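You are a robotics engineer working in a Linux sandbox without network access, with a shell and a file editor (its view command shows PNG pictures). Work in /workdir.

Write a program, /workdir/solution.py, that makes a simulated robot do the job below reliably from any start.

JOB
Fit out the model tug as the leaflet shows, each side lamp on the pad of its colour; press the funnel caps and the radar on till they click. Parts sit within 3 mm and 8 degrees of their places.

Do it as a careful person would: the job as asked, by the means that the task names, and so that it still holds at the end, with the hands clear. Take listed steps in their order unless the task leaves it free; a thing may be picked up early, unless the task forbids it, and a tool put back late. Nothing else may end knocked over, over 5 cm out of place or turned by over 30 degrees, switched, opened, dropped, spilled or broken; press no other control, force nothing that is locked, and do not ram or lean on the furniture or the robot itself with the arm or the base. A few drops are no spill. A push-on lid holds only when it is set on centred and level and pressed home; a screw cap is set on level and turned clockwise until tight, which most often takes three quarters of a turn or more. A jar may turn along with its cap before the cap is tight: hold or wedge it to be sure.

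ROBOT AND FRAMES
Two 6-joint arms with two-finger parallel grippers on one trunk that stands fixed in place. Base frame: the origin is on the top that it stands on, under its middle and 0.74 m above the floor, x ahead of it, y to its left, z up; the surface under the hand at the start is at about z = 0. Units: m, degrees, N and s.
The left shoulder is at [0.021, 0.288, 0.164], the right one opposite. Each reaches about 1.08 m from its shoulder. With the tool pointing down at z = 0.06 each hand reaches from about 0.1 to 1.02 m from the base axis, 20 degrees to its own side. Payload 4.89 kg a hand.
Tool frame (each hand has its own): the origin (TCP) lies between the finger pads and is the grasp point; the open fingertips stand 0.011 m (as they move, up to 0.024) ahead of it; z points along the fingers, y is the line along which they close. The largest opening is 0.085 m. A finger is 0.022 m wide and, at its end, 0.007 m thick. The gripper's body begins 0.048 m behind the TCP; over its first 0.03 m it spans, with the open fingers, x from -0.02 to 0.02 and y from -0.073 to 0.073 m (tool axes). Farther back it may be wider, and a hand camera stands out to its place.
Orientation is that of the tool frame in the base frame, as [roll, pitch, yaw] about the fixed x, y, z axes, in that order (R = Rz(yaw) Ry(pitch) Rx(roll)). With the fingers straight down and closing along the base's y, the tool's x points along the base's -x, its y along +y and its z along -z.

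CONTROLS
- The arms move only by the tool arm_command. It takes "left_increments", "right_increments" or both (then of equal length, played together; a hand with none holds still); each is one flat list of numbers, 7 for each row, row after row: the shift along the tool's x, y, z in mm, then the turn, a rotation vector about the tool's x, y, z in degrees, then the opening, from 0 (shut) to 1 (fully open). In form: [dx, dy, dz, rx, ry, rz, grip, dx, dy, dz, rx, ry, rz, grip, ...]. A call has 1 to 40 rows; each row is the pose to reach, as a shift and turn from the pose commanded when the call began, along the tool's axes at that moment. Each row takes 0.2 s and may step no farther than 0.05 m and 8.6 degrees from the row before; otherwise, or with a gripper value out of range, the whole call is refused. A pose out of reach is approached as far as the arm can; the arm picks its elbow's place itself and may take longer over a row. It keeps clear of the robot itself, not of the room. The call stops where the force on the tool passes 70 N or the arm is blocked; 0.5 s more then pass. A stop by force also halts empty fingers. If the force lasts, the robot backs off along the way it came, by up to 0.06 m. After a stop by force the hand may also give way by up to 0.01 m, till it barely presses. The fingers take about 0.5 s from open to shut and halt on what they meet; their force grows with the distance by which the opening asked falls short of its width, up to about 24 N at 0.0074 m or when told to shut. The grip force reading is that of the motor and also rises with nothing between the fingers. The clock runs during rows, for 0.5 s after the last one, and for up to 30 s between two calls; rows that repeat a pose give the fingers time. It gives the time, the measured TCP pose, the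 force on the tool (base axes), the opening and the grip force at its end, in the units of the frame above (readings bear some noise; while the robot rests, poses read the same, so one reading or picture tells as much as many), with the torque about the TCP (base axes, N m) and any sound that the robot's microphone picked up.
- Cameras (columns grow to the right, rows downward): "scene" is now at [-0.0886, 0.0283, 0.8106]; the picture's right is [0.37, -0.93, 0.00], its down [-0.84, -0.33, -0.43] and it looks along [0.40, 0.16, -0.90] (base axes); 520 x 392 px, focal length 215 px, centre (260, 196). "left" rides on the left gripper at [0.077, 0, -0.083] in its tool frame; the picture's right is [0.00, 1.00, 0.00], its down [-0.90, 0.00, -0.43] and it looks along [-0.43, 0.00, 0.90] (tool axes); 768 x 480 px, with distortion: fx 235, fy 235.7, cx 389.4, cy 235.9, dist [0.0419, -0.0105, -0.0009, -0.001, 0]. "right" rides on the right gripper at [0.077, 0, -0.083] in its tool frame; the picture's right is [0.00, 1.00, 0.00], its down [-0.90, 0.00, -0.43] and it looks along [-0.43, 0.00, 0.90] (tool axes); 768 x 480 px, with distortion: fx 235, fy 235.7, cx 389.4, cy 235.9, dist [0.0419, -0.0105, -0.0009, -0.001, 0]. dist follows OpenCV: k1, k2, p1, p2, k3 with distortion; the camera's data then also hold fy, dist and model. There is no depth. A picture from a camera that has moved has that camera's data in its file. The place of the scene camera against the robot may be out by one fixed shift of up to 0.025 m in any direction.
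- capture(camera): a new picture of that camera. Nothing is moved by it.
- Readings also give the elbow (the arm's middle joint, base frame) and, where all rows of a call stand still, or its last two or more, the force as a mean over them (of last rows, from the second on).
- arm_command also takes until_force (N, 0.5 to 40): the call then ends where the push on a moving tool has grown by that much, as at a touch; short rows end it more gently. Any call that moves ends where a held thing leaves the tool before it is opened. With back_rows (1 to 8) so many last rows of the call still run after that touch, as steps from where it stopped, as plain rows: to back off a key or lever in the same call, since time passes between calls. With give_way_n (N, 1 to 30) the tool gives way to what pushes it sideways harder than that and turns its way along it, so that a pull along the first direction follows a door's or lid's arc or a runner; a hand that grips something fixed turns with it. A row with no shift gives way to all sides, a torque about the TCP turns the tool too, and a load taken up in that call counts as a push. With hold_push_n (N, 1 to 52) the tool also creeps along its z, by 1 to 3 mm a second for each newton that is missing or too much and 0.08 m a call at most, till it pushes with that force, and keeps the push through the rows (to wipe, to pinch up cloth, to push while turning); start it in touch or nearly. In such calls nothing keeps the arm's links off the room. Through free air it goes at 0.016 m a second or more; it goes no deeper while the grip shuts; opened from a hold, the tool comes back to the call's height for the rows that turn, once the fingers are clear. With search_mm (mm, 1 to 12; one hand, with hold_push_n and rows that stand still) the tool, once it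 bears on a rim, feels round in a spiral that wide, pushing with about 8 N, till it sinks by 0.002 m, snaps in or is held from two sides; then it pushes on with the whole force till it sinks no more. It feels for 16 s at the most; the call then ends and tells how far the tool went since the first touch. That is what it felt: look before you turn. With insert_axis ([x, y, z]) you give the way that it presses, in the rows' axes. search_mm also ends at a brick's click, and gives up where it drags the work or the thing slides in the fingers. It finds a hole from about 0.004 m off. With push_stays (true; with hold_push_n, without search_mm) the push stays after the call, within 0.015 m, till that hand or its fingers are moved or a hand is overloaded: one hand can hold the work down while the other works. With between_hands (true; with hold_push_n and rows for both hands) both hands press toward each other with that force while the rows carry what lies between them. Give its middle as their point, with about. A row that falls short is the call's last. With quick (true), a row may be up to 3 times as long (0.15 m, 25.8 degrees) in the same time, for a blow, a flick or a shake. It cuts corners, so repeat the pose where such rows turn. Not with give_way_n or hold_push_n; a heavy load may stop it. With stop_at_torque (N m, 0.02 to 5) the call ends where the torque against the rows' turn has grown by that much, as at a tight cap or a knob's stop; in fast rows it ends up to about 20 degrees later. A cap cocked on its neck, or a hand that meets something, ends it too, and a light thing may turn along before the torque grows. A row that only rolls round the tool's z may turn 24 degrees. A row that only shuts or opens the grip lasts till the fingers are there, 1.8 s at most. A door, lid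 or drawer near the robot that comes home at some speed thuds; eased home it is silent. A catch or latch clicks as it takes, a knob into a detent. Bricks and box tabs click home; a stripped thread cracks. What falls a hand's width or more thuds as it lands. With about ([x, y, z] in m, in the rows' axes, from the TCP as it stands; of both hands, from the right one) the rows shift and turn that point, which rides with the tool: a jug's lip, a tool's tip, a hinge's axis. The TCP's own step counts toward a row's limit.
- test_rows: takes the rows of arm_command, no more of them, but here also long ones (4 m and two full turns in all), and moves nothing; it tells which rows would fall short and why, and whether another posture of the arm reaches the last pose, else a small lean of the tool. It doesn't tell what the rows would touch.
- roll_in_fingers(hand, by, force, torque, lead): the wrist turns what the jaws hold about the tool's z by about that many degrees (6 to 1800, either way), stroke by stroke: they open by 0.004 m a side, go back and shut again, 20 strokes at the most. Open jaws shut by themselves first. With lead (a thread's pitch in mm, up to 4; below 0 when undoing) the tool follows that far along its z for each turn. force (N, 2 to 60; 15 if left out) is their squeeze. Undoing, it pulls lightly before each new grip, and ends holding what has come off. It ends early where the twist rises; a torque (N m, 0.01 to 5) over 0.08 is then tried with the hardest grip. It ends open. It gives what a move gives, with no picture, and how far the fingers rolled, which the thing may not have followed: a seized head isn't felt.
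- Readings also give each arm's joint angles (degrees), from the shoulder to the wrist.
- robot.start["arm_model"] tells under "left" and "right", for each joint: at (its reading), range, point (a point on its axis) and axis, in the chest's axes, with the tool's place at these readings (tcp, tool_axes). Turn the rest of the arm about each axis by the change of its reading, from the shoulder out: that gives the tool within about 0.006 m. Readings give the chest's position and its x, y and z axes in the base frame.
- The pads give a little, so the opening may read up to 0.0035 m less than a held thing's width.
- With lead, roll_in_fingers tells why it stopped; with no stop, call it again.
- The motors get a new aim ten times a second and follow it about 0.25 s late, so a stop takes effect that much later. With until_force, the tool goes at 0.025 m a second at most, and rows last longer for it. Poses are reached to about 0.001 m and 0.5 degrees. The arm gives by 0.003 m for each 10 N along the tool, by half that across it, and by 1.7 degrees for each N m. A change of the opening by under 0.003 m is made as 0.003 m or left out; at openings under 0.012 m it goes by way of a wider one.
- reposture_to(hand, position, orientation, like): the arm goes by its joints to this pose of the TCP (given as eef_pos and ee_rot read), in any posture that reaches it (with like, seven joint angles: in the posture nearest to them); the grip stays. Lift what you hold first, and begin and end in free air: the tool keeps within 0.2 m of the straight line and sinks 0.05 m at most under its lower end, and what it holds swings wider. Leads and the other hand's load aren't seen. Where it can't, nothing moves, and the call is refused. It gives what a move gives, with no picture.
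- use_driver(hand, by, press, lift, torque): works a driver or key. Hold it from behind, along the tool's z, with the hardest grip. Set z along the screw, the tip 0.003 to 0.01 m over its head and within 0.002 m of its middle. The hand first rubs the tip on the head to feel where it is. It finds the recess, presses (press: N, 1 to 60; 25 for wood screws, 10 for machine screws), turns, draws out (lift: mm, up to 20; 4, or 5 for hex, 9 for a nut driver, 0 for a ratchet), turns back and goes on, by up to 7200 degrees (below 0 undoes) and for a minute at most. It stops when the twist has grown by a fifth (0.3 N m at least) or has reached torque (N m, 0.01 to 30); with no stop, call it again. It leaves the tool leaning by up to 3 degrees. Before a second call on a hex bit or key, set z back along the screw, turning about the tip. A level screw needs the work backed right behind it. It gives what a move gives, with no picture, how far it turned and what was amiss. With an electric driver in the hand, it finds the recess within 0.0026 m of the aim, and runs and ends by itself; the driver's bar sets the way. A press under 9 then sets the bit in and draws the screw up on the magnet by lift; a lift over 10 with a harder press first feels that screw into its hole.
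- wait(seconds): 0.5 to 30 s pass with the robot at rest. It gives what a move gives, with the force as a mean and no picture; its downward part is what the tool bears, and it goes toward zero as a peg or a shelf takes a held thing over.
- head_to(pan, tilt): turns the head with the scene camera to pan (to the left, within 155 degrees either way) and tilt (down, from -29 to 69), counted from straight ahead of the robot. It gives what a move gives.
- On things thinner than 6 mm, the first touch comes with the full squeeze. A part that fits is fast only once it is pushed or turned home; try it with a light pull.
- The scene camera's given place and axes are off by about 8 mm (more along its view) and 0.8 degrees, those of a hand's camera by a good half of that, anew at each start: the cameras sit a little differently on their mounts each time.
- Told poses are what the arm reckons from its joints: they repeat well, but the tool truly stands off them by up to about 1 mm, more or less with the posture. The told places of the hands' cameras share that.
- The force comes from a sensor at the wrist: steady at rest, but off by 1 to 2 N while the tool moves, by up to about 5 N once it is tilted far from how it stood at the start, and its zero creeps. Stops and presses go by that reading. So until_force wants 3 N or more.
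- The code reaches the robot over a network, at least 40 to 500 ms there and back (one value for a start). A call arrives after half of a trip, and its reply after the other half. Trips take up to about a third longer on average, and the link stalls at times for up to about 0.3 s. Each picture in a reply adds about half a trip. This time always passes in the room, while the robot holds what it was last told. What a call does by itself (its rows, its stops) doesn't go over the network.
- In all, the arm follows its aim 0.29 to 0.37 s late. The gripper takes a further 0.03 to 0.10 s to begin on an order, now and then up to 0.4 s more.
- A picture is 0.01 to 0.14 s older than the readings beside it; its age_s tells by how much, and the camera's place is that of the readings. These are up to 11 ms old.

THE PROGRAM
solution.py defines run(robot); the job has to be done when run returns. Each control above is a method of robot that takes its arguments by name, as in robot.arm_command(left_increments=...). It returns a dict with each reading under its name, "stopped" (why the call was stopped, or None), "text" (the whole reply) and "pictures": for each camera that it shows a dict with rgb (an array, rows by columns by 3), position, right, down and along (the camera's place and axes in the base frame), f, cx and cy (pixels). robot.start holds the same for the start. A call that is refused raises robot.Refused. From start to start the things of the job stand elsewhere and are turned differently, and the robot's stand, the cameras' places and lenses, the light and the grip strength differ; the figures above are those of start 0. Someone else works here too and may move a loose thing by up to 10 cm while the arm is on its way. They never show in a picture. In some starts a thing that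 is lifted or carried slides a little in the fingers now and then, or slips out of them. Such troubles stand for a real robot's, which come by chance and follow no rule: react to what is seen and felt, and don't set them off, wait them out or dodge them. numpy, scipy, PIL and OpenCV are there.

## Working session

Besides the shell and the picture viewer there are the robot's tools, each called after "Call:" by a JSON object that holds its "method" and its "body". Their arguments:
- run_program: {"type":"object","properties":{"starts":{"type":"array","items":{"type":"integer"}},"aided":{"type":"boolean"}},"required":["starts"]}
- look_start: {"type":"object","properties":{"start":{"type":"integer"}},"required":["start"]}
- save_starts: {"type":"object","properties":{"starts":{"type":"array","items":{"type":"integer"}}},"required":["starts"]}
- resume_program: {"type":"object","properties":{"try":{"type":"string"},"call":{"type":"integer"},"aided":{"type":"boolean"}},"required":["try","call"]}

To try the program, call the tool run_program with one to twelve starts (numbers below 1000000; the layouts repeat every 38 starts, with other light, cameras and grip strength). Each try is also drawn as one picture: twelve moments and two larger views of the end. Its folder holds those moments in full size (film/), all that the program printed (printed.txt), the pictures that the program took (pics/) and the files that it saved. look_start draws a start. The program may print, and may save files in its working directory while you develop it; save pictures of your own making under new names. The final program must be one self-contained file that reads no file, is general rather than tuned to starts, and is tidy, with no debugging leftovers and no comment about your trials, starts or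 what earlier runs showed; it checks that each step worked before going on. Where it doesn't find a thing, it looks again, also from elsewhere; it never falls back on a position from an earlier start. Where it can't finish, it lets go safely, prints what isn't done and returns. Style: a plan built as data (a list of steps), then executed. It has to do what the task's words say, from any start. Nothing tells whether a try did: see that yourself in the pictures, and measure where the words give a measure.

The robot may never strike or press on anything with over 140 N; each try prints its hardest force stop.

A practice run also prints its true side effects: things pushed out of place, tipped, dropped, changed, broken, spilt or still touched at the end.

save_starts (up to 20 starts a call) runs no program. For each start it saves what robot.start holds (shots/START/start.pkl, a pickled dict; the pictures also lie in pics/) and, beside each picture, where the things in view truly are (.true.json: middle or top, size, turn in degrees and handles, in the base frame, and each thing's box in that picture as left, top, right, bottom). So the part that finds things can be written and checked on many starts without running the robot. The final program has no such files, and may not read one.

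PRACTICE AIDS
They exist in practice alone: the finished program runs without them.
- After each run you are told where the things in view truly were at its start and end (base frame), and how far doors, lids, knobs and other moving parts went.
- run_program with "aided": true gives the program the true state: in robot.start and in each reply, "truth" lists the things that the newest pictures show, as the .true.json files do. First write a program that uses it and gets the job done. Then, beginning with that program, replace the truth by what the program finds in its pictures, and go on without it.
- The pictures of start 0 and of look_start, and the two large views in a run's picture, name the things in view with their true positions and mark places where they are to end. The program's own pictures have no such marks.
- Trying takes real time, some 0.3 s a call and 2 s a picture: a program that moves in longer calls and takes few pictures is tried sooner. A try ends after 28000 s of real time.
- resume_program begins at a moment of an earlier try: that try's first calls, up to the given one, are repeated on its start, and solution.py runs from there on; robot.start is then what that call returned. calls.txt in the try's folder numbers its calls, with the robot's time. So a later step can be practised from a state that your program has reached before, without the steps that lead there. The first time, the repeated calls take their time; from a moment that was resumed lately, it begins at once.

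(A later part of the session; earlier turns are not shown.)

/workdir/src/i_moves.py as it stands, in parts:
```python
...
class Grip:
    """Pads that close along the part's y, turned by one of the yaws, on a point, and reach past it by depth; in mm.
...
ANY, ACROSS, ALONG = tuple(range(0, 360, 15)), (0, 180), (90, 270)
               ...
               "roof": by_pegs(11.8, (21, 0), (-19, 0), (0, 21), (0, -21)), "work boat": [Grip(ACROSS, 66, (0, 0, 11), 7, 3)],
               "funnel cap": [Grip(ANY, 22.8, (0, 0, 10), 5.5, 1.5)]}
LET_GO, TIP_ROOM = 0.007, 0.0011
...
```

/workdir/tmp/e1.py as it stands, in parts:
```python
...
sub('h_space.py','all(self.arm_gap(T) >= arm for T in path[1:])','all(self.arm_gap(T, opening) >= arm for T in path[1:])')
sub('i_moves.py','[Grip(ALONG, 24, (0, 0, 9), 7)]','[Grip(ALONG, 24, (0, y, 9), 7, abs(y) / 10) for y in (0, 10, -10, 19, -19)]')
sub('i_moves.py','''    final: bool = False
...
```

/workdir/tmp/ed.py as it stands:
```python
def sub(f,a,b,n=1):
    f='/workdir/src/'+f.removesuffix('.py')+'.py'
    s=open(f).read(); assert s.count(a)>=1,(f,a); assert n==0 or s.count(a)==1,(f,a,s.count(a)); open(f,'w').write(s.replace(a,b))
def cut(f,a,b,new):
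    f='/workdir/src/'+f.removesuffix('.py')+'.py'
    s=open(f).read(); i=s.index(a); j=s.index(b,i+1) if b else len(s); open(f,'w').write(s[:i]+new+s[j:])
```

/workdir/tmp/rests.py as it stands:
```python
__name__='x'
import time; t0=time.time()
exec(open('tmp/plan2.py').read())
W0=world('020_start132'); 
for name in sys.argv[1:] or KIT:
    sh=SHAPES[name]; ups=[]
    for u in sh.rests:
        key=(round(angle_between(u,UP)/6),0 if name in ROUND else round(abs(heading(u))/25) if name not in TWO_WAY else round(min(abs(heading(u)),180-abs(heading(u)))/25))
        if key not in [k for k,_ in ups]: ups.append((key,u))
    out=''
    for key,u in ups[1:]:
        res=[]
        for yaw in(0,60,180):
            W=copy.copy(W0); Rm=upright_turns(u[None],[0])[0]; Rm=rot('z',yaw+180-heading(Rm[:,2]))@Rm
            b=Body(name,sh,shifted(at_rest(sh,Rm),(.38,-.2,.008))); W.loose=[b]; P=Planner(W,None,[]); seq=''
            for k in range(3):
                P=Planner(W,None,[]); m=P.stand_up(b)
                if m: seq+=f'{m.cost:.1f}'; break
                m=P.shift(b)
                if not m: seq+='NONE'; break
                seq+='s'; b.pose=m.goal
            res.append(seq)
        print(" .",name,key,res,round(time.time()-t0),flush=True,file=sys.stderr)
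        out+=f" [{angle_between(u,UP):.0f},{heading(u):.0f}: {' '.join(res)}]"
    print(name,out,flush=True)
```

```bash
cd /workdir; export OMP_NUM_THREADS=1; cat > tmp/e.py <<'E'
exec(open('/workdir/tmp/ed.py').read())
sub('i_moves.py','''               "funnel cap": [Grip(ANY, 22.8, (0, 0, 10), 5.5, 1.5)]}''','''               "funnel cap": [Grip(ANY, 22.8, (0, 0, 10), 5.5, 1.5)],
               **{lamp: [Grip(ANY, 12.8, (0, 0, z), 6, 1) for z in (13, 15)] for lamp in ("red lamp", "green lamp")}}''',1)
E
python3 tmp/e.py; python3 build.py; (timeout 40 python3 tmp/rests.py "red lamp" > tmp/a.txt 2>&1 & timeout 100 python3 tmp/rests.py "funnel cap" > tmp/b.txt 2>&1; wait); cat tmp/a.txt tmp/b.txt; cat tmp/plan2.py | head -40; tmp/lg.sh 020_start150 0 9999 | grep -B3 -A3 "REPLY.*reach\|TROUBLE" | cut -c1-330 | head -40
```

```text
2049 lines
 . red lamp (15, 0) ['3.9', '4.1', '4.4'] 1
 . funnel cap (15, 0) ['3.8', '4.0', '4.9'] 2
exec(open('tmp/rec.py').read())
def world(n):
    if not n.isdigit(): return Run(n).world(0)
    W=World()
    for name,T in pickle.load(open(f'tmp/w/all{n}.pkl','rb')):
        b=Body(name,SHAPES[name],T)
        if name in KIT: W.loose.append(b)
        else: setattr(W,name,b)
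    return W
def desc(m):
    T=m.part.pose@m.tool; G=m.goal@m.tool
    return f"{m.part.name}{'' if m.final else '*'}[{m.hand[0]} w{m.width*1000:.0f} t{tilt(m.part.pose):.0f} l{180-tilt(T):.0f}>{180-tilt(G):.0f} c{m.cost:.1f}"
def simulate(W,verbose=False):
    act=None; out=[]; cur={h:forward(PARK_JOINTS,s) for h,s in SIDES.items()}
    for st in PLAN:
        for k in range(8):
            t0=time.time(); P=Planner(W,act,[]); r=P.rescue(st.part)
            m=r or P.next_move([b for b in W.loose if b.name==st.part],W.hull.pose@st.place)
            if not m: out.append(f'NONE:{st.part}'); b=[b for b in W.loose if b.name==st.part][0]; b.pose=W.hull.pose@st.place; W.loose.remove(b); W.fitted.append(b); break
            t1=time.time(); h=m.hand; sd=SIDES[h]; bad=' RESCUE'*bool(r)
            if act and act!=h:
                if Space(W,SIDES[act]).route(cur[act],forward(PARK_JOINTS,SIDES[act]),WIDEST,None) is None: bad+=' NOPARK'
                cur[act]=forward(PARK_JOINTS,SIDES[act])
            act=h; A=shifted(m.part.pose@m.tool,m.way); B=shifted(m.goal@m.tool,UP*standoff(m.part,m.goal))
            if Space(W,sd).route(cur[h],A,m.opening,None) is None: bad+=' NOROUTE1'
            if Space(W,sd,m.part).route(A,B,m.width,Body('h',m.part.shape,inverse(m.tool),True)) is None: bad+=' NOROUTE2'
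            cur[h]=B
            if bad or m.cost>4.5 or verbose: out.append(desc(m)+f'{bad} {t1-t0:.0f}s]')
            m.part.pose=m.goal; m.part.can_wait=True
            if m.final: W.loose.remove(m.part); W.fitted.append(m.part); break
    return out
if __name__=='__main__':
  for n in sys.argv[1:]:
    t00=time.time(); out=simulate(world(n)); print(n,f'{time.time()-t00:.0f}s',' '.join(out),flush=True)
232 466s move deckhouse final right at [220. 421.  27.] w58 tilt0 lean0>0 sure=False cost3.7
242 490s inspect deckhouse 1.31 [-0.2 -0.2 -0.5 0.3 -0.1 0.0] 0.17
242 490s move deckhouse final right at [220. 421.  26.] w58 tilt0 lean0>0 sure=True cost3.6
244 496s REPLY None ["right hand out of reach, approached as far as the arm can: row 14 (row 14: the arm would meet the robot's body; short by 0.002 m and 8.0 degrees)"]
248 501s TROUBLE the arm fell short
248 501s move deckhouse final right at [220. 421.  26.] w58 tilt0 lean12>12 sure=True cost3.7
251 507s REPLY None ["right hand out of reach, approached as far as the arm can: row 10 (row 10: the arm would meet the robot's body; short by 0.005 m and 0.0 degrees)"]
251 507s TROUBLE the arm fell short
252 509s move deckhouse aside right at [220. 421.  26.] w6 tilt0 lean20>20 sure=False cost5.3
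259 532s inspect deckhouse 1.33 [0.0 -0.2 -0.3 -0.1 0.1 0.0] 0.02
259 532s move deckhouse aside right at [220. 421.  26.] w6 tilt0 lean20>20 sure=True cost5.3
```

Call:
{"method": "run_program", "body": {"starts": [191,197,200,205,207,212,213,216,218,220,221,222]}}

```text
start 191: the program ran to its end; ended at 1353 s after 585 calls; force stops 0; side effects: none; picture: runs/021_start191/film.png
truly, at the start (base frame, m): tug hull middle [0.2, 0.065, 0.046], turned 105.0 degrees; deckhouse middle [0.203, 0.357, 0.027], turned 63.0 degrees; wheelhouse middle [0.477, 0.37, 0.023], turned 63.0 degrees; funnel middle [0.205, -0.216, 0.032], turned -165.0 degrees; funnel middle [0.344, -0.392, 0.032], turned 96.0 degrees; wheelhouse roof middle [0.432, 0.178, 0.019], turned 8.0 degrees; mast middle [0.388, -0.293, 0.039], turned -163.0 degrees; searchlight middle [0.398, -0.385, 0.021], turned -39.0 degrees; red side lamp middle [0.338, -0.142, 0.018], turned 50.0 degrees; green side lamp middle [0.453, -0.084, 0.018], turned -1.0 degrees; towing winch middle [0.361, 0.362, 0.024], turned -17.0 degrees; work boat middle [0.43, 0.289, 0.017], turned 74.0 degrees; bollard middle [0.319, -0.251, 0.018], turned -165.0 degrees; bollard middle [0.404, -0.257, 0.018], turned -8.0 degrees; bollard middle [0.368, -0.18, 0.018], turned -66.0 degrees; bollard middle [0.447, -0.207, 0.018], turned 143.0 degrees
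truly, at the end (base frame, m): tug hull middle [0.2, 0.065, 0.046], turned 105.0 degrees; deckhouse middle [0.195, 0.086, 0.093], turned 105.0 degrees; wheelhouse middle [0.187, 0.115, 0.121], turned 105.0 degrees; funnel middle [0.219, 0.053, 0.126], turned -165.0 degrees; funnel middle [0.19, 0.045, 0.126], turned -179.0 degrees; wheelhouse roof middle [0.187, 0.115, 0.143], turned 105.0 degrees; mast middle [0.193, 0.096, 0.175], turned -74.0 degrees; searchlight middle [0.182, 0.134, 0.157], turned 104.0 degrees; red side lamp middle [0.168, 0.109, 0.154], turned 61.0 degrees; towing winch middle [0.217, 0.001, 0.09], turned 105.0 degrees; work boat middle [0.229, -0.043, 0.083], turned 105.0 degrees; capstan middle [0.164, 0.2, 0.087], turned 146.0 degrees; bollard middle [0.26, -0.072, 0.084], turned -122.0 degrees; bollard middle [0.217, -0.083, 0.084], turned -16.0 degrees; bollard middle [0.199, 0.177, 0.084], turned -30.0 degrees; bollard middle [0.146, 0.163, 0.084], turned -155.0 degrees
winch: there is no way to take the winch
The tug is fitted out.

start 197: the program crashed; ended at 48 s after 25 calls; force stops 0; side effects: none; picture: runs/021_start197/film.png
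truly, at the start (base frame, m): tug hull middle [0.268, -0.031, 0.046], turned -91.0 degrees; deckhouse middle [0.21, 0.355, 0.027], turned 91.0 degrees; wheelhouse middle [0.402, 0.125, 0.027], turned -87.0 degrees; funnel middle [0.141, -0.132, 0.024], turned 34.0 degrees; funnel middle [0.259, -0.304, 0.032], turned 74.0 degrees; wheelhouse roof middle [0.349, 0.287, 0.019], turned -52.0 degrees; mast middle [0.386, -0.009, 0.039], turned 83.0 degrees; searchlight middle [0.266, -0.416, 0.021], turned 30.0 degrees; red side lamp middle [0.447, -0.28, 0.018], turned -28.0 degrees; green side lamp middle [0.48, -0.209, 0.01], turned 98.0 degrees; towing winch middle [0.442, 0.365, 0.021], turned 88.0 degrees; work boat middle [0.465, 0.218, 0.017], turned 146.0 degrees; capstan middle [0.394, -0.413, 0.021], turned -25.0 degrees; bollard middle [0.314, -0.268, 0.018], turned -16.0 degrees; bollard middle [0.405, -0.309, 0.018], turned -44.0 degrees; bollard middle [0.425, -0.367, 0.018], turned -63.0 degrees
truly, at the end (base frame, m): tug hull middle [0.268, -0.031, 0.046], turned -91.0 degrees; deckhouse middle [0.21, 0.355, 0.027], turned 91.0 degrees; wheelhouse middle [0.402, 0.125, 0.027], turned -87.0 degrees; funnel middle [0.141, -0.132, 0.024], turned 34.0 degrees; funnel middle [0.259, -0.304, 0.032], turned 74.0 degrees; wheelhouse roof middle [0.349, 0.287, 0.019], turned -52.0 degrees; mast middle [0.386, -0.009, 0.039], turned 83.0 degrees; searchlight middle [0.266, -0.416, 0.021], turned 30.0 degrees; towing winch middle [0.442, 0.365, 0.021], turned 88.0 degrees; work boat middle [0.465, 0.218, 0.017], turned 146.0 degrees; capstan middle [0.394, -0.413, 0.021], turned -25.0 degrees; bollard middle [0.314, -0.268, 0.018], turned -16.0 degrees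; bollard middle [0.405, -0.309, 0.018], turned -44.0 degrees; bollard middle [0.425, -0.367, 0.018], turned -63.0 degrees; bollard middle [0.398, -0.178, 0.018], turned 8.0 degrees; funnel cap middle [0.303, -0.415, 0.016], turned -9.0 degrees
Clearing the hands: there is no clear way
Clearing the hands: there is no clear way
Clearing the hands: there is no clear way
Traceback (most recent call last):
  File "solution.py", line 1980, in run
    job.prepare()
    ~~~~~~~~~~~^^
  File "solution.py", line 1661, in prepare
    pads = [aim_at_pads([view for view in views if view.camera is hand.camera], hand.width) for hand in hands]
            ~~~~~~~~~~~^^^^^^^^^^^^^^^^^^^^^^^^^^^^^^^^^^^^^^^^^^^^^^^^^^^^^^^^^^^^^^^^^^^^
  File "solution.py", line 662, in aim_at_pads
    camera, pads = views[0].camera, Body("pads", pads_shape(opening), np.eye(4), rides=True)
                   ~~~~~^^^
IndexError: list index out of range

start 200: the program ran to its end; ended at 1042 s after 570 calls; force stops 0; side effects: none; picture: runs/021_start200/film.png
truly, at the start (base frame, m): tug hull middle [0.192, 0.014, 0.044], turned -118.0 degrees; deckhouse middle [0.19, 0.273, 0.026], turned -96.0 degrees; wheelhouse middle [0.39, 0.147, 0.027], turned 90.0 degrees; funnel middle [0.151, -0.201, 0.024], turned -100.0 degrees; funnel middle [0.213, -0.267, 0.032], turned 127.0 degrees; wheelhouse roof middle [0.477, 0.384, 0.018], turned -115.0 degrees; mast middle [0.365, 0.052, 0.039], turned 5.0 degrees; searchlight middle [0.284, -0.278, 0.021], turned -155.0 degrees; red side lamp middle [0.484, -0.233, 0.01], turned -138.0 degrees; green side lamp middle [0.374, -0.285, 0.018], turned 64.0 degrees; towing winch middle [0.308, 0.377, 0.024], turned 80.0 degrees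; work boat middle [0.355, 0.295, 0.017], turned -145.0 degrees; capstan middle [0.277, -0.324, 0.021], turned -65.0 degrees; bollard middle [0.328, -0.328, 0.018], turned 91.0 degrees; bollard middle [0.398, -0.044, 0.018], turned -102.0 degrees; bollard middle [0.433, -0.183, 0.018], turned -21.0 degrees
truly, at the end (base frame, m): tug hull middle [0.191, 0.015, 0.044], turned -118.0 degrees; deckhouse middle [0.178, -0.005, 0.09], turned -118.0 degrees; funnel middle [0.18, 0.036, 0.124], turned -151.0 degrees; funnel middle [0.206, 0.021, 0.125], turned 131.0 degrees; wheelhouse roof middle [0.16, -0.031, 0.139], turned -118.0 degrees; mast middle [0.168, -0.014, 0.172], turned -41.0 degrees; searchlight middle [0.149, -0.049, 0.153], turned -118.0 degrees; red side lamp middle [0.178, -0.04, 0.151], turned -149.0 degrees; green side lamp middle [0.141, -0.02, 0.149], turned 72.0 degrees; towing winch middle [0.219, 0.073, 0.09], turned 62.0 degrees; work boat middle [0.241, 0.113, 0.085], turned 62.0 degrees; capstan middle [0.123, -0.109, 0.08], turned 16.0 degrees; bollard middle [0.277, 0.135, 0.088], turned 160.0 degrees; bollard middle [0.114, -0.068, 0.077], turned -95.0 degrees; bollard middle [0.238, 0.155, 0.086], turned 28.0 degrees; bollard middle [0.162, -0.094, 0.08], turned -67.0 degrees
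roof: the part slipped out of the fingers
radar: the fingers met something on the way to the radar
The tug is fitted out.

start 205: the program ran to its end; ended at 1032 s after 574 calls; force stops 0; side effects: none; picture: runs/021_start205/film.png
truly, at the start (base frame, m): tug hull middle [0.199, 0.119, 0.046], turned -69.0 degrees; deckhouse middle [0.437, 0.383, 0.027], turned 1.0 degrees; wheelhouse middle [0.419, 0.206, 0.027], turned 68.0 degrees; funnel middle [0.161, -0.128, 0.011], turned 90.0 degrees; funnel middle [0.295, -0.279, 0.032], turned 88.0 degrees; wheelhouse roof middle [0.33, 0.349, 0.019], turned -90.0 degrees; mast middle [0.451, 0.103, 0.039], turned 97.0 degrees; red side lamp middle [0.47, -0.213, 0.018], turned -39.0 degrees; green side lamp middle [0.392, -0.121, 0.018], turned -2.0 degrees; towing winch middle [0.409, 0.473, 0.024], turned 30.0 degrees; work boat middle [0.409, 0.289, 0.017], turned 149.0 degrees; capstan middle [0.276, -0.11, 0.021], turned 12.0 degrees; bollard middle [0.407, 0.125, 0.018], turned 108.0 degrees; bollard middle [0.367, -0.052, 0.018], turned 161.0 degrees; bollard middle [0.362, -0.181, 0.018], turned -179.0 degrees; bollard middle [0.403, -0.089, 0.018], turned 98.0 degrees
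truly, at the end (base frame, m): tug hull middle [0.199, 0.119, 0.046], turned -69.0 degrees; deckhouse middle [0.202, 0.099, 0.093], turned -69.0 degrees; wheelhouse middle [0.209, 0.071, 0.122], turned -69.0 degrees; funnel middle [0.17, 0.128, 0.123], turned 30.0 degrees; wheelhouse roof middle [0.207, 0.07, 0.144], turned -69.0 degrees; mast middle [0.193, 0.089, 0.176], turned 173.0 degrees; searchlight middle [0.212, 0.052, 0.159], turned -68.0 degrees; red side lamp middle [0.225, 0.079, 0.157], turned 11.0 degrees; green side lamp middle [0.186, 0.064, 0.153], turned -16.0 degrees; towing winch middle [0.17, 0.18, 0.088], turned 111.0 degrees; work boat middle [0.154, 0.223, 0.079], turned 111.0 degrees; capstan middle [0.245, -0.011, 0.091], turned 5.0 degrees; bollard middle [0.209, 0.009, 0.085], turned 145.0 degrees; bollard middle [0.259, 0.028, 0.09], turned 173.0 degrees; bollard middle [0.161, 0.265, 0.081], turned -101.0 degrees; bollard middle [0.12, 0.248, 0.077], turned -153.0 degrees
The tug is fitted out.

start 207: the program crashed; ended at 4 s after 2 calls; force stops 0; side effects: none; picture: runs/021_start207/film.png
truly, at the start (base frame, m): tug hull middle [0.232, -0.039, 0.046], turned 89.0 degrees; deckhouse middle [0.213, 0.312, 0.027], turned 19.0 degrees; wheelhouse middle [0.375, 0.085, 0.027], turned 3.0 degrees; funnel middle [0.208, -0.249, 0.032], turned -147.0 degrees; funnel middle [0.344, -0.409, 0.032], turned 58.0 degrees; wheelhouse roof middle [0.247, 0.205, 0.019], turned -102.0 degrees; mast middle [0.37, -0.267, 0.039], turned -136.0 degrees; searchlight middle [0.175, -0.387, 0.007], turned -87.0 degrees; red side lamp middle [0.307, -0.361, 0.018], turned 27.0 degrees; green side lamp middle [0.505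, -0.292, 0.01], turned -113.0 degrees; towing winch middle [0.338, 0.358, 0.02], turned 90.0 degrees; work boat middle [0.445, 0.087, 0.017], turned -35.0 degrees; capstan middle [0.227, -0.397, 0.021], turned -90.0 degrees; bollard middle [0.429, -0.401, 0.018], turned -66.0 degrees; bollard middle [0.499, -0.398, 0.01], turned 154.0 degrees; bollard middle [0.465, -0.34, 0.018], turned -156.0 degrees
truly, at the end (base frame, m): tug hull middle [0.232, -0.039, 0.046], turned 89.0 degrees; deckhouse middle [0.213, 0.312, 0.027], turned 19.0 degrees; wheelhouse middle [0.375, 0.085, 0.027], turned 3.0 degrees; funnel middle [0.208, -0.249, 0.032], turned -147.0 degrees; funnel middle [0.344, -0.409, 0.032], turned 58.0 degrees; wheelhouse roof middle [0.247, 0.205, 0.019], turned -102.0 degrees; mast middle [0.37, -0.267, 0.039], turned -136.0 degrees; searchlight middle [0.175, -0.387, 0.007], turned -87.0 degrees; red side lamp middle [0.307, -0.361, 0.018], turned 27.0 degrees; green side lamp middle [0.505, -0.292, 0.01], turned -113.0 degrees; towing winch middle [0.338, 0.358, 0.02], turned 90.0 degrees; work boat middle [0.445, 0.087, 0.017], turned -35.0 degrees; capstan middle [0.227, -0.397, 0.021], turned -90.0 degrees; bollard middle [0.429, -0.401, 0.018], turned -66.0 degrees; bollard middle [0.499, -0.398, 0.01], turned 154.0 degrees; bollard middle [0.465, -0.34, 0.018], turned -156.0 degrees
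Traceback (most recent call last):
  File "solution.py", line 1980, in run
    job.prepare()
    ~~~~~~~~~~~^^
  File "solution.py", line 1652, in prepare
    hand.play(sweep(hand.aim, forward(PARK_JOINTS + change, hand.side), hand.side))
    ~~~~~~~~~^^^^^^^^^^^^^^^^^^^^^^^^^^^^^^^^^^^^^^^^^^^^^^^^^^^^^^^^^^^^^^^^^^^^^^
  File "solution.py", line 1559, in play
    way = [self.aim, *path]
          ^^^^^^^^^^^^^^^^^
TypeError: Value after * must be an iterable, not NoneType

During handling of the above exception, another exception occurred:

Traceback (most recent call last):
  File "solution.py", line 1994, in run
    dev.finish(job)  #dev
    ~~~~~~~~~~^^^^^
  File "solution.py", line 2046, in finish
    def finish(self,job): self.checkpoint(job,99)
                          ~~~~~~~~~~~~~~~^^^^^^^^
  File "solution.py", line 2043, in checkpoint
    self.states[number]=dict(n=self.n,mat=w.mat.pose,leaflet=w.leaflet.pose,hull=w.hull.pose,marks=[b.mark for b in w.loose],loose=[(b.name,b.pose,b.sure) for b in w.loose],fitted=[(b.name,b.pose) for b in w.fitted],
                                          ^^^^^^^^^^
AttributeError: 'NoneType' object has no attribute 'pose'

start 212: the program ran to its end; ended at 1216 s after 638 calls; force stops 0; side effects: none; picture: runs/021_start212/film.png
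truly, at the start (base frame, m): tug hull middle [0.215, 0.005, 0.046], turned -90.0 degrees; deckhouse middle [0.157, 0.246, 0.027], turned -170.0 degrees; wheelhouse middle [0.409, 0.256, 0.027], turned 147.0 degrees; funnel middle [0.104, -0.116, 0.024], turned 131.0 degrees; funnel middle [0.223, -0.242, 0.032], turned -160.0 degrees; wheelhouse roof middle [0.193, 0.365, 0.019], turned -145.0 degrees; mast middle [0.334, -0.09, 0.039], turned 138.0 degrees; searchlight middle [0.189, -0.381, 0.021], turned -179.0 degrees; red side lamp middle [0.334, 0.018, 0.018], turned -139.0 degrees; green side lamp middle [0.39, -0.182, 0.018], turned -172.0 degrees; towing winch middle [0.274, 0.401, 0.023], turned -156.0 degrees; work boat middle [0.411, 0.16, 0.017], turned -59.0 degrees; capstan middle [0.119, -0.287, 0.01], turned -66.0 degrees; bollard middle [0.297, -0.135, 0.018], turned -114.0 degrees; bollard middle [0.389, -0.141, 0.018], turned 53.0 degrees; bollard middle [0.264, -0.27, 0.018], turned -115.0 degrees
truly, at the end (base frame, m): tug hull middle [0.215, 0.005, 0.046], turned -90.0 degrees; deckhouse middle [0.215, -0.017, 0.093], turned -90.0 degrees; wheelhouse middle [0.215, -0.046, 0.121], turned -90.0 degrees; funnel middle [0.2, 0.021, 0.126], turned 93.0 degrees; funnel middle [0.23, 0.021, 0.126], turned -135.0 degrees; wheelhouse roof middle [0.215, -0.047, 0.143], turned -90.0 degrees; mast middle [0.216, -0.027, 0.175], turned 146.0 degrees; searchlight middle [0.215, -0.066, 0.157], turned -88.0 degrees; red side lamp middle [0.236, -0.046, 0.154], turned -85.0 degrees; green side lamp middle [0.194, -0.045, 0.154], turned -132.0 degrees; towing winch middle [0.215, 0.071, 0.09], turned 90.0 degrees; work boat middle [0.215, 0.117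, 0.083], turned -90.0 degrees; capstan middle [0.215, -0.135, 0.087], turned 37.0 degrees; bollard middle [0.242, -0.103, 0.084], turned -70.0 degrees; bollard middle [0.193, 0.153, 0.084], turned 70.0 degrees; bollard middle [0.237, 0.153, 0.084], turned -73.0 degrees
The tug is fitted out.

start 213: the program ran to its end; ended at 430 s after 236 calls; force stops 0; side effects: tow winch is still touched; picture: runs/021_start213/film.png
truly, at the start (base frame, m): tug hull middle [0.18, 0.07, 0.042], turned 91.0 degrees; deckhouse middle [0.208, 0.339, 0.027], turned -167.0 degrees; wheelhouse middle [0.45, 0.398, 0.027], turned 80.0 degrees; funnel middle [0.118, -0.152, 0.024], turned 156.0 degrees; funnel middle [0.343, -0.325, 0.032], turned 29.0 degrees; wheelhouse roof middle [0.376, 0.189, 0.019], turned -20.0 degrees; mast middle [0.474, -0.302, 0.039], turned -70.0 degrees; searchlight middle [0.277, -0.019, 0.021], turned -161.0 degrees; red side lamp middle [0.472, -0.169, 0.018], turned -33.0 degrees; green side lamp middle [0.321, -0.236, 0.018], turned -113.0 degrees; towing winch middle [0.362, 0.458, 0.021], turned -95.0 degrees; work boat middle [0.38, 0.301, 0.017], turned 143.0 degrees; capstan middle [0.273, -0.087, 0.021], turned -170.0 degrees; bollard middle [0.368, -0.01, 0.018], turned -85.0 degrees; bollard middle [0.492, -0.208, 0.01], turned 21.0 degrees; bollard middle [0.465, -0.264, 0.018], turned 139.0 degrees
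truly, at the end (base frame, m): tug hull middle [0.18, 0.07, 0.042], turned 91.0 degrees; deckhouse middle [0.208, 0.339, 0.027], turned -167.0 degrees; wheelhouse middle [0.45, 0.398, 0.027], turned 80.0 degrees; funnel middle [0.343, -0.325, 0.032], turned 29.0 degrees; wheelhouse roof middle [0.376, 0.189, 0.019], turned -20.0 degrees; mast middle [0.474, -0.302, 0.039], turned -70.0 degrees; towing winch middle [0.361, 0.457, 0.078], turned -94.0 degrees; work boat middle [0.177, -0.042, 0.08], turned 91.0 degrees; capstan middle [0.172, 0.21, 0.083], turned -106.0 degrees; bollard middle [0.146, 0.178, 0.077], turned -54.0 degrees; bollard middle [0.2, 0.179, 0.084], turned 100.0 degrees; funnel cap middle [0.216, -0.326, 0.016], turned 165.0 degrees; funnel cap middle [0.201, -0.268, 0.016], turned 57.0 degrees; tug project board middle [0.335, 0.055, 0.004], turned -90.0 degrees
winch: there is no clear way
winch: there is no clear way
winch: there is no clear way
winch: there is no clear way
winch: there is no clear way
winch: there is no clear way
winch: there is no clear way
winch: there is no clear way
winch: there is no clear way
winch: there is no clear way
winch: there is no clear way
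winch: there is no clear way
winch: there is no clear way
winch: there is no clear way
winch: there is no clear way
there is no clear way
Clearing the hands: there is no clear way
Clearing the hands: there is no clear way
Clearing the hands: there is no clear way
Not done: winch, deckhouse, funnel, funnel, wheelhouse, funnel cap, funnel cap, roof, searchlight, green lamp, red lamp, mast, radar

start 216: the program ran to its end; ended at 1240 s after 660 calls; force stops 0; side effects: none; picture: runs/021_start216/film.png
truly, at the start (base frame, m): tug hull middle [0.272, 0.05, 0.046], turned -91.0 degrees; deckhouse middle [0.198, 0.381, 0.025], turned -99.0 degrees; wheelhouse middle [0.454, 0.167, 0.027], turned 78.0 degrees; funnel middle [0.156, -0.053, 0.024], turned -59.0 degrees; funnel middle [0.256, -0.147, 0.032], turned 170.0 degrees; wheelhouse roof middle [0.439, 0.344, 0.019], turned 76.0 degrees; mast middle [0.514, -0.24, 0.009], turned 96.0 degrees; searchlight middle [0.334, -0.33, 0.021], turned -179.0 degrees; red side lamp middle [0.468, -0.198, 0.018], turned -57.0 degrees; green side lamp middle [0.423, -0.22, 0.018], turned 23.0 degrees; towing winch middle [0.36, 0.364, 0.024], turned 109.0 degrees; work boat middle [0.403, 0.256, 0.017], turned 165.0 degrees; capstan middle [0.388, -0.34, 0.021], turned -3.0 degrees; bollard middle [0.473, -0.097, 0.018], turned -143.0 degrees; bollard middle [0.415, -0.05, 0.018], turned -155.0 degrees; bollard middle [0.35, -0.131, 0.018], turned 44.0 degrees
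truly, at the end (base frame, m): tug hull middle [0.272, 0.05, 0.046], turned -91.0 degrees; deckhouse middle [0.272, 0.028, 0.093], turned -90.0 degrees; wheelhouse middle [0.272, -0.001, 0.121], turned -90.0 degrees; funnel middle [0.257, 0.066, 0.126], turned -96.0 degrees; funnel middle [0.287, 0.066, 0.126], turned 150.0 degrees; wheelhouse roof middle [0.272, -0.002, 0.143], turned -91.0 degrees; mast middle [0.272, 0.018, 0.175], turned -38.0 degrees; searchlight middle [0.271, -0.022, 0.157], turned -91.0 degrees; red side lamp middle [0.293, -0.001, 0.154], turned 2.0 degrees; green side lamp middle [0.251, -0.001, 0.154], turned 58.0 degrees; towing winch middle [0.273, 0.116, 0.09], turned 89.0 degrees; work boat middle [0.274, 0.162, 0.083], turned 89.0 degrees; capstan middle [0.27, -0.09, 0.087], turned 17.0 degrees; bollard middle [0.298, -0.058, 0.084], turned -116.0 degrees; bollard middle [0.244, -0.058, 0.084], turned -143.0 degrees; bollard middle [0.252, 0.198, 0.084], turned 78.0 degrees
bollard: the bollard does not show where it was
The funnel cap does not sit as it should.
radar: the part slipped out of the fingers
The tug is fitted out.

start 218: the program ran to its end; ended at 1172 s after 594 calls; force stops 0; side effects: none; picture: runs/021_start218/film.png
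truly, at the start (base frame, m): tug hull middle [0.22, -0.069, 0.046], turned -86.0 degrees; deckhouse middle [0.18, 0.296, 0.025], turned -108.0 degrees; wheelhouse middle [0.34, 0.069, 0.027], turned -61.0 degrees; funnel middle [0.227, -0.277, 0.032], turned -90.0 degrees; funnel middle [0.239, -0.418, 0.032], turned -5.0 degrees; wheelhouse roof middle [0.344, 0.195, 0.019], turned 138.0 degrees; mast middle [0.467, -0.081, 0.039], turned 140.0 degrees; searchlight middle [0.318, -0.451, 0.007], turned 179.0 degrees; red side lamp middle [0.376, -0.186, 0.018], turned -173.0 degrees; green side lamp middle [0.311, -0.164, 0.018], turned 143.0 degrees; towing winch middle [0.451, 0.19, 0.024], turned 88.0 degrees; work boat middle [0.446, 0.119, 0.017], turned -87.0 degrees; bollard middle [0.337, -0.102, 0.018], turned -136.0 degrees; bollard middle [0.296, -0.381, 0.018], turned -53.0 degrees; bollard middle [0.433, -0.233, 0.018], turned -154.0 degrees; bollard middle [0.497, -0.384, 0.01], turned 78.0 degrees
truly, at the end (base frame, m): tug hull middle [0.22, -0.069, 0.046], turned -86.0 degrees; deckhouse middle [0.222, -0.091, 0.093], turned -86.0 degrees; funnel middle [0.205, -0.054, 0.126], turned -158.0 degrees; funnel middle [0.235, -0.052, 0.126], turned 66.0 degrees; wheelhouse roof middle [0.224, -0.121, 0.143], turned -87.0 degrees; mast middle [0.223, -0.101, 0.175], turned 136.0 degrees; searchlight middle [0.226, -0.141, 0.157], turned -88.0 degrees; red side lamp middle [0.246, -0.119, 0.154], turned -176.0 degrees; green side lamp middle [0.203, -0.121, 0.154], turned -70.0 degrees; towing winch middle [0.216, -0.003, 0.09], turned 94.0 degrees; work boat middle [0.213, 0.043, 0.083], turned -86.0 degrees; capstan middle [0.23, -0.209,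 0.087], turned -131.0 degrees; bollard middle [0.201, -0.178, 0.084], turned -140.0 degrees; bollard middle [0.189, 0.077, 0.084], turned 52.0 degrees; bollard middle [0.254, -0.175, 0.084], turned -145.0 degrees; bollard middle [0.233, 0.08, 0.084], turned 154.0 degrees
capstan: the fingers did not close on the capstan as they should
The tug is fitted out.

start 220: the program ran to its end; ended at 1381 s after 694 calls; force stops 0; side effects: none; picture: runs/021_start220/film.png
truly, at the start (base frame, m): tug hull middle [0.213, 0.13, 0.044], turned 172.0 degrees; deckhouse middle [0.246, 0.289, 0.027], turned 153.0 degrees; wheelhouse middle [0.197, 0.461, 0.024], turned 30.0 degrees; funnel middle [0.077, -0.083, 0.024], turned -179.0 degrees; funnel middle [0.219, -0.036, 0.032], turned 15.0 degrees; wheelhouse roof middle [0.298, 0.418, 0.019], turned 112.0 degrees; mast middle [0.275, -0.114, 0.039], turned -17.0 degrees; searchlight middle [0.368, -0.333, 0.021], turned 129.0 degrees; red side lamp middle [0.305, -0.044, 0.018], turned 141.0 degrees; green side lamp middle [0.405, 0.002, 0.018], turned -63.0 degrees; towing winch middle [0.42, 0.431, 0.024], turned -176.0 degrees; work boat middle [0.406, 0.282, 0.017], turned 157.0 degrees; capstan middle [0.202, -0.324, 0.021], turned 38.0 degrees; bollard middle [0.305, -0.254, 0.018], turned -113.0 degrees; bollard middle [0.353, -0.143, 0.018], turned 7.0 degrees; funnel cap middle [0.314, -0.343, 0.013], turned -76.0 degrees
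truly, at the end (base frame, m): tug hull middle [0.213, 0.13, 0.044], turned 172.0 degrees; deckhouse middle [0.19, 0.133, 0.091], turned 172.0 degrees; wheelhouse middle [0.16, 0.137, 0.119], turned 172.0 degrees; funnel middle [0.229, 0.143, 0.125], turned 159.0 degrees; funnel middle [0.226, 0.113, 0.125], turned 31.0 degrees; wheelhouse roof middle [0.16, 0.137, 0.141], turned 172.0 degrees; mast middle [0.179, 0.134, 0.174], turned -56.0 degrees; searchlight middle [0.14, 0.14, 0.155], turned 171.0 degrees; red side lamp middle [0.158, 0.116, 0.152], turned -165.0 degrees; green side lamp middle [0.163, 0.157, 0.152], turned -33.0 degrees; towing winch middle [0.277, 0.121, 0.09], turned 172.0 degrees; work boat middle [0.323, 0.115, 0.083], turned 172.0 degrees; capstan middle [0.073, 0.15, 0.084], turned -2.0 degrees; bollard middle [0.355, 0.087, 0.084], turned -75.0 degrees; bollard middle [0.362, 0.131, 0.085], turned 153.0 degrees; bollard middle [0.101, 0.119, 0.082], turned 45.0 degrees
bollard: the fingers did not close on the bollard as they should
winch: the fingers did not close on the winch as they should
wheelhouse: the arm fell short
wheelhouse: the wheelhouse does not show where it was
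wheelhouse: the arm fell short
radar: the fingers met something on the way to the radar
The tug is fitted out.

start 221: the program ran to its end; ended at 1069 s after 549 calls; force stops 0; side effects: none; picture: runs/021_start221/film.png
truly, at the start (base frame, m): tug hull middle [0.227, 0.069, 0.044], turned 131.0 degrees; deckhouse middle [0.244, 0.311, 0.027], turned 9.0 degrees; wheelhouse middle [0.43, 0.46, 0.024], turned 106.0 degrees; funnel middle [0.103, -0.174, 0.024], turned 3.0 degrees; funnel middle [0.196, -0.273, 0.032], turned 151.0 degrees; wheelhouse roof middle [0.447, 0.338, 0.019], turned 69.0 degrees; mast middle [0.504, -0.21, 0.031], turned 23.0 degrees; searchlight middle [0.24, -0.27, 0.021], turned 84.0 degrees; red side lamp middle [0.409, -0.079, 0.018], turned -125.0 degrees; green side lamp middle [0.461, -0.239, 0.018], turned 47.0 degrees; towing winch middle [0.417, 0.213, 0.024], turned 32.0 degrees; work boat middle [0.225, 0.456, 0.013], turned -92.0 degrees; bollard middle [0.431, -0.14, 0.018], turned 149.0 degrees; bollard middle [0.501, -0.3, 0.01], turned 156.0 degrees; bollard middle [0.446, -0.295, 0.018], turned -173.0 degrees; bollard middle [0.331, -0.126, 0.018], turned -176.0 degrees
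truly, at the end (base frame, m): tug hull middle [0.227, 0.069, 0.044], turned 131.0 degrees; deckhouse middle [0.211, 0.086, 0.091], turned 131.0 degrees; wheelhouse middle [0.191, 0.108, 0.119], turned 131.0 degrees; funnel middle [0.246, 0.067, 0.125], turned -16.0 degrees; funnel middle [0.224, 0.047, 0.125], turned 115.0 degrees; wheelhouse roof middle [0.191, 0.108, 0.14], turned 131.0 degrees; mast middle [0.203, 0.094, 0.174], turned 140.0 degrees; searchlight middle [0.177, 0.123, 0.155], turned 133.0 degrees; red side lamp middle [0.175, 0.094, 0.152], turned -90.0 degrees; green side lamp middle [0.207, 0.122, 0.152], turned 69.0 degrees; towing winch middle [0.268, 0.019, 0.09], turned -50.0 degrees; work boat middle [0.298, -0.016, 0.084], turned -49.0 degrees; capstan middle [0.134, 0.176, 0.083], turned 119.0 degrees; bollard middle [0.135, 0.134, 0.08], turned -168.0 degrees; bollard middle [0.305, -0.058, 0.085], turned -169.0 degrees; bollard middle [0.338, -0.029, 0.086], turned -134.0 degrees
work boat: the fingers did not close on the work boat as they should
The tug is fitted out.

start 222: the program ran to its end; ended at 1186 s after 638 calls; force stops 0; side effects: none; picture: runs/021_start222/film.png
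truly, at the start (base frame, m): tug hull middle [0.265, 0.055, 0.046], turned -90.0 degrees; deckhouse middle [0.226, 0.306, 0.027], turned 138.0 degrees; wheelhouse middle [0.386, 0.451, 0.026], turned -82.0 degrees; funnel middle [0.227, -0.177, 0.032], turned -90.0 degrees; funnel middle [0.254, -0.256, 0.032], turned 7.0 degrees; wheelhouse roof middle [0.357, 0.315, 0.019], turned 98.0 degrees; mast middle [0.505, -0.232, 0.031], turned 36.0 degrees; searchlight middle [0.29, -0.343, 0.013], turned 162.0 degrees; red side lamp middle [0.343, 0.021, 0.018], turned 126.0 degrees; green side lamp middle [0.32, -0.217, 0.018], turned 103.0 degrees; towing winch middle [0.429, 0.246, 0.024], turned -91.0 degrees; work boat middle [0.457, 0.371, 0.017], turned 39.0 degrees; capstan middle [0.343, -0.351, 0.01], turned 29.0 degrees; bollard middle [0.494, -0.002, 0.007], turned -90.0 degrees; bollard middle [0.486, -0.042, 0.007], turned -102.0 degrees; bollard middle [0.354, -0.235, 0.018], turned 47.0 degrees
truly, at the end (base frame, m): tug hull middle [0.265, 0.055, 0.046], turned -90.0 degrees; deckhouse middle [0.265, 0.033, 0.093], turned -90.0 degrees; wheelhouse middle [0.265, 0.004, 0.121], turned -90.0 degrees; funnel middle [0.28, 0.071, 0.126], turned -69.0 degrees; funnel middle [0.25, 0.071, 0.126], turned 58.0 degrees; wheelhouse roof middle [0.265, 0.004, 0.143], turned -91.0 degrees; mast middle [0.265, 0.024, 0.175], turned -14.0 degrees; searchlight middle [0.265, -0.016, 0.157], turned -91.0 degrees; red side lamp middle [0.286, 0.005, 0.154], turned 137.0 degrees; green side lamp middle [0.244, 0.005, 0.154], turned 144.0 degrees; towing winch middle [0.265, 0.121, 0.09], turned -90.0 degrees; work boat middle [0.265, 0.167, 0.083], turned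 90.0 degrees; capstan middle [0.265, -0.085, 0.087], turned -104.0 degrees; bollard middle [0.238, -0.053, 0.084], turned 154.0 degrees; bollard middle [0.292, -0.053, 0.084], turned 86.0 degrees; bollard middle [0.287, 0.203, 0.084], turned 100.0 degrees
The tug is fitted out.
```

```bash
cd /workdir; export OMP_NUM_THREADS=1; cat src/b_kin.py; cat runs/021_start207/calls.txt | cut -c1-200; cat runs/021_start197/log.txt | cut -c1-250; cat runs/021_start197/calls.txt | cut -c1-120 | head -30
```

```text
# ---------------------------------------------------------------- the arms' kinematics

SIDES = {"left": 1, "right": -1}
BASE_XY, SHOULDER_Z = np.array([0.06, 0.42]), 0.164
UPPER_ARM, FOREARM, WRIST_OFFSET, WRIST_LINK, HAND_LENGTH = 0.425, 0.392, 0.134, 0.1, 0.242
JOINT_LOW = np.array([-60, -60, 12, -60, 15, -168])
JOINT_HIGH = np.array([110, 100, 160, 265, 165, 168])
PARK_JOINTS = np.array([40.0, -5.0, 35.0, 30.0, 90.0, 40.0])


def mirrored(T, side):
    """The right arm is the mirror image of the left one."""
    M = np.diag([1.0, side, 1.0, 1.0])
    return M @ T @ M


def arm_frames(q):
    """The left arm's joint centres, from the base out, and its tool pose at the joint angles q."""
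    q1, q2, q3, q4, q5, q6 = np.radians(q)
    ahead, across = np.array([np.cos(q1), -np.sin(q1), 0]), np.array([np.sin(q1), np.cos(q1), 0])
    top = np.array([*BASE_XY, SHOULDER_Z])
    elbow = top + UPPER_ARM * (np.sin(q2) * ahead + np.cos(q2) * UP)
    wrist = elbow + FOREARM * (np.sin(q2 + q3) * ahead + np.cos(q2 + q3) * UP)
    pitch = q4 - q2 - q3
    link = np.cos(pitch) * ahead + np.sin(pitch) * UP
    z = np.sin(q5) * np.cross(across, link) - np.cos(q5) * across
    x = -np.cos(q6) * link + np.sin(q6) * np.cross(z, link)
    flange = wrist - WRIST_OFFSET * across + WRIST_LINK * link
    tool = pose(flange + HAND_LENGTH * z, np.c_[x, np.cross(z, x), z])
    inward = -WRIST_OFFSET * across
    return np.array([top, top + inward, elbow + inward, elbow, wrist, wrist + inward, flange]), tool


def forward(q, side):
    return mirrored(arm_frames(q)[1], side)


def joints_for(T, side):
    """The joint angles (elbow up, wrist ahead) that give the tool pose T, or None."""
    T = mirrored(T, side)
    x, z = T[:3, 0], T[:3, 2]
    flange = T[:3, 3] - HAND_LENGTH * z - [*BASE_XY, SHOULDER_Z]
    radius = np.hypot(*flange[:2])
    if radius < WRIST_OFFSET + 0.03:
        return None
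    q1 = -np.arctan2(flange[1], flange[0]) - np.arcsin(WRIST_OFFSET / radius)
    ahead, across = np.array([np.cos(q1), -np.sin(q1), 0]), np.array([np.sin(q1), np.cos(q1), 0])
    link = unit(np.cross(z, across))
    wrist = flange - WRIST_LINK * link
    out, high = wrist @ ahead, wrist[2]
    bend = (out ** 2 + high ** 2 - UPPER_ARM ** 2 - FOREARM ** 2) / (2 * UPPER_ARM * FOREARM)
    if abs(bend) > 1:
        return None
    q3 = np.arccos(bend)
    q2 = np.arctan2(out, high) - np.arctan2(FOREARM * np.sin(q3), UPPER_ARM + FOREARM * np.cos(q3))
    q = np.degrees([q1, q2, q3, q2 + q3 + np.arctan2(link[2], link @ ahead), np.arccos(-z @ across),
                    np.arctan2(x @ np.cross(z, link), -x @ link)])
    return q if np.all(q >= JOINT_LOW) and np.all(q <= JOINT_HIGH) else None
1 2.0 s arm_command
2 4.1 s arm_command
6 12s room 0.16 0.41 0.31
25 48s STEP 99  cpu 4.55 MB 200
1 1.9 s arm_command
2 3.9 s arm_command
3 8.4 s arm_command
4 8.8 s capture
5 12.1 s arm_command
6 12.4 s capture
7 19.1 s arm_command
8 19.4 s capture
9 21.8 s arm_command
10 22.1 s capture
11 24.2 s arm_command
12 24.5 s capture
13 27.5 s arm_command
14 27.8 s capture
15 30.2 s arm_command
16 30.5 s capture
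17 34.2 s arm_command
18 34.5 s capture
19 37.5 s arm_command
20 37.9 s capture
21 43.1 s arm_command
22 44.9 s arm_command
23 45.2 s capture
24 47.6 s arm_command
25 47.9 s capture
```

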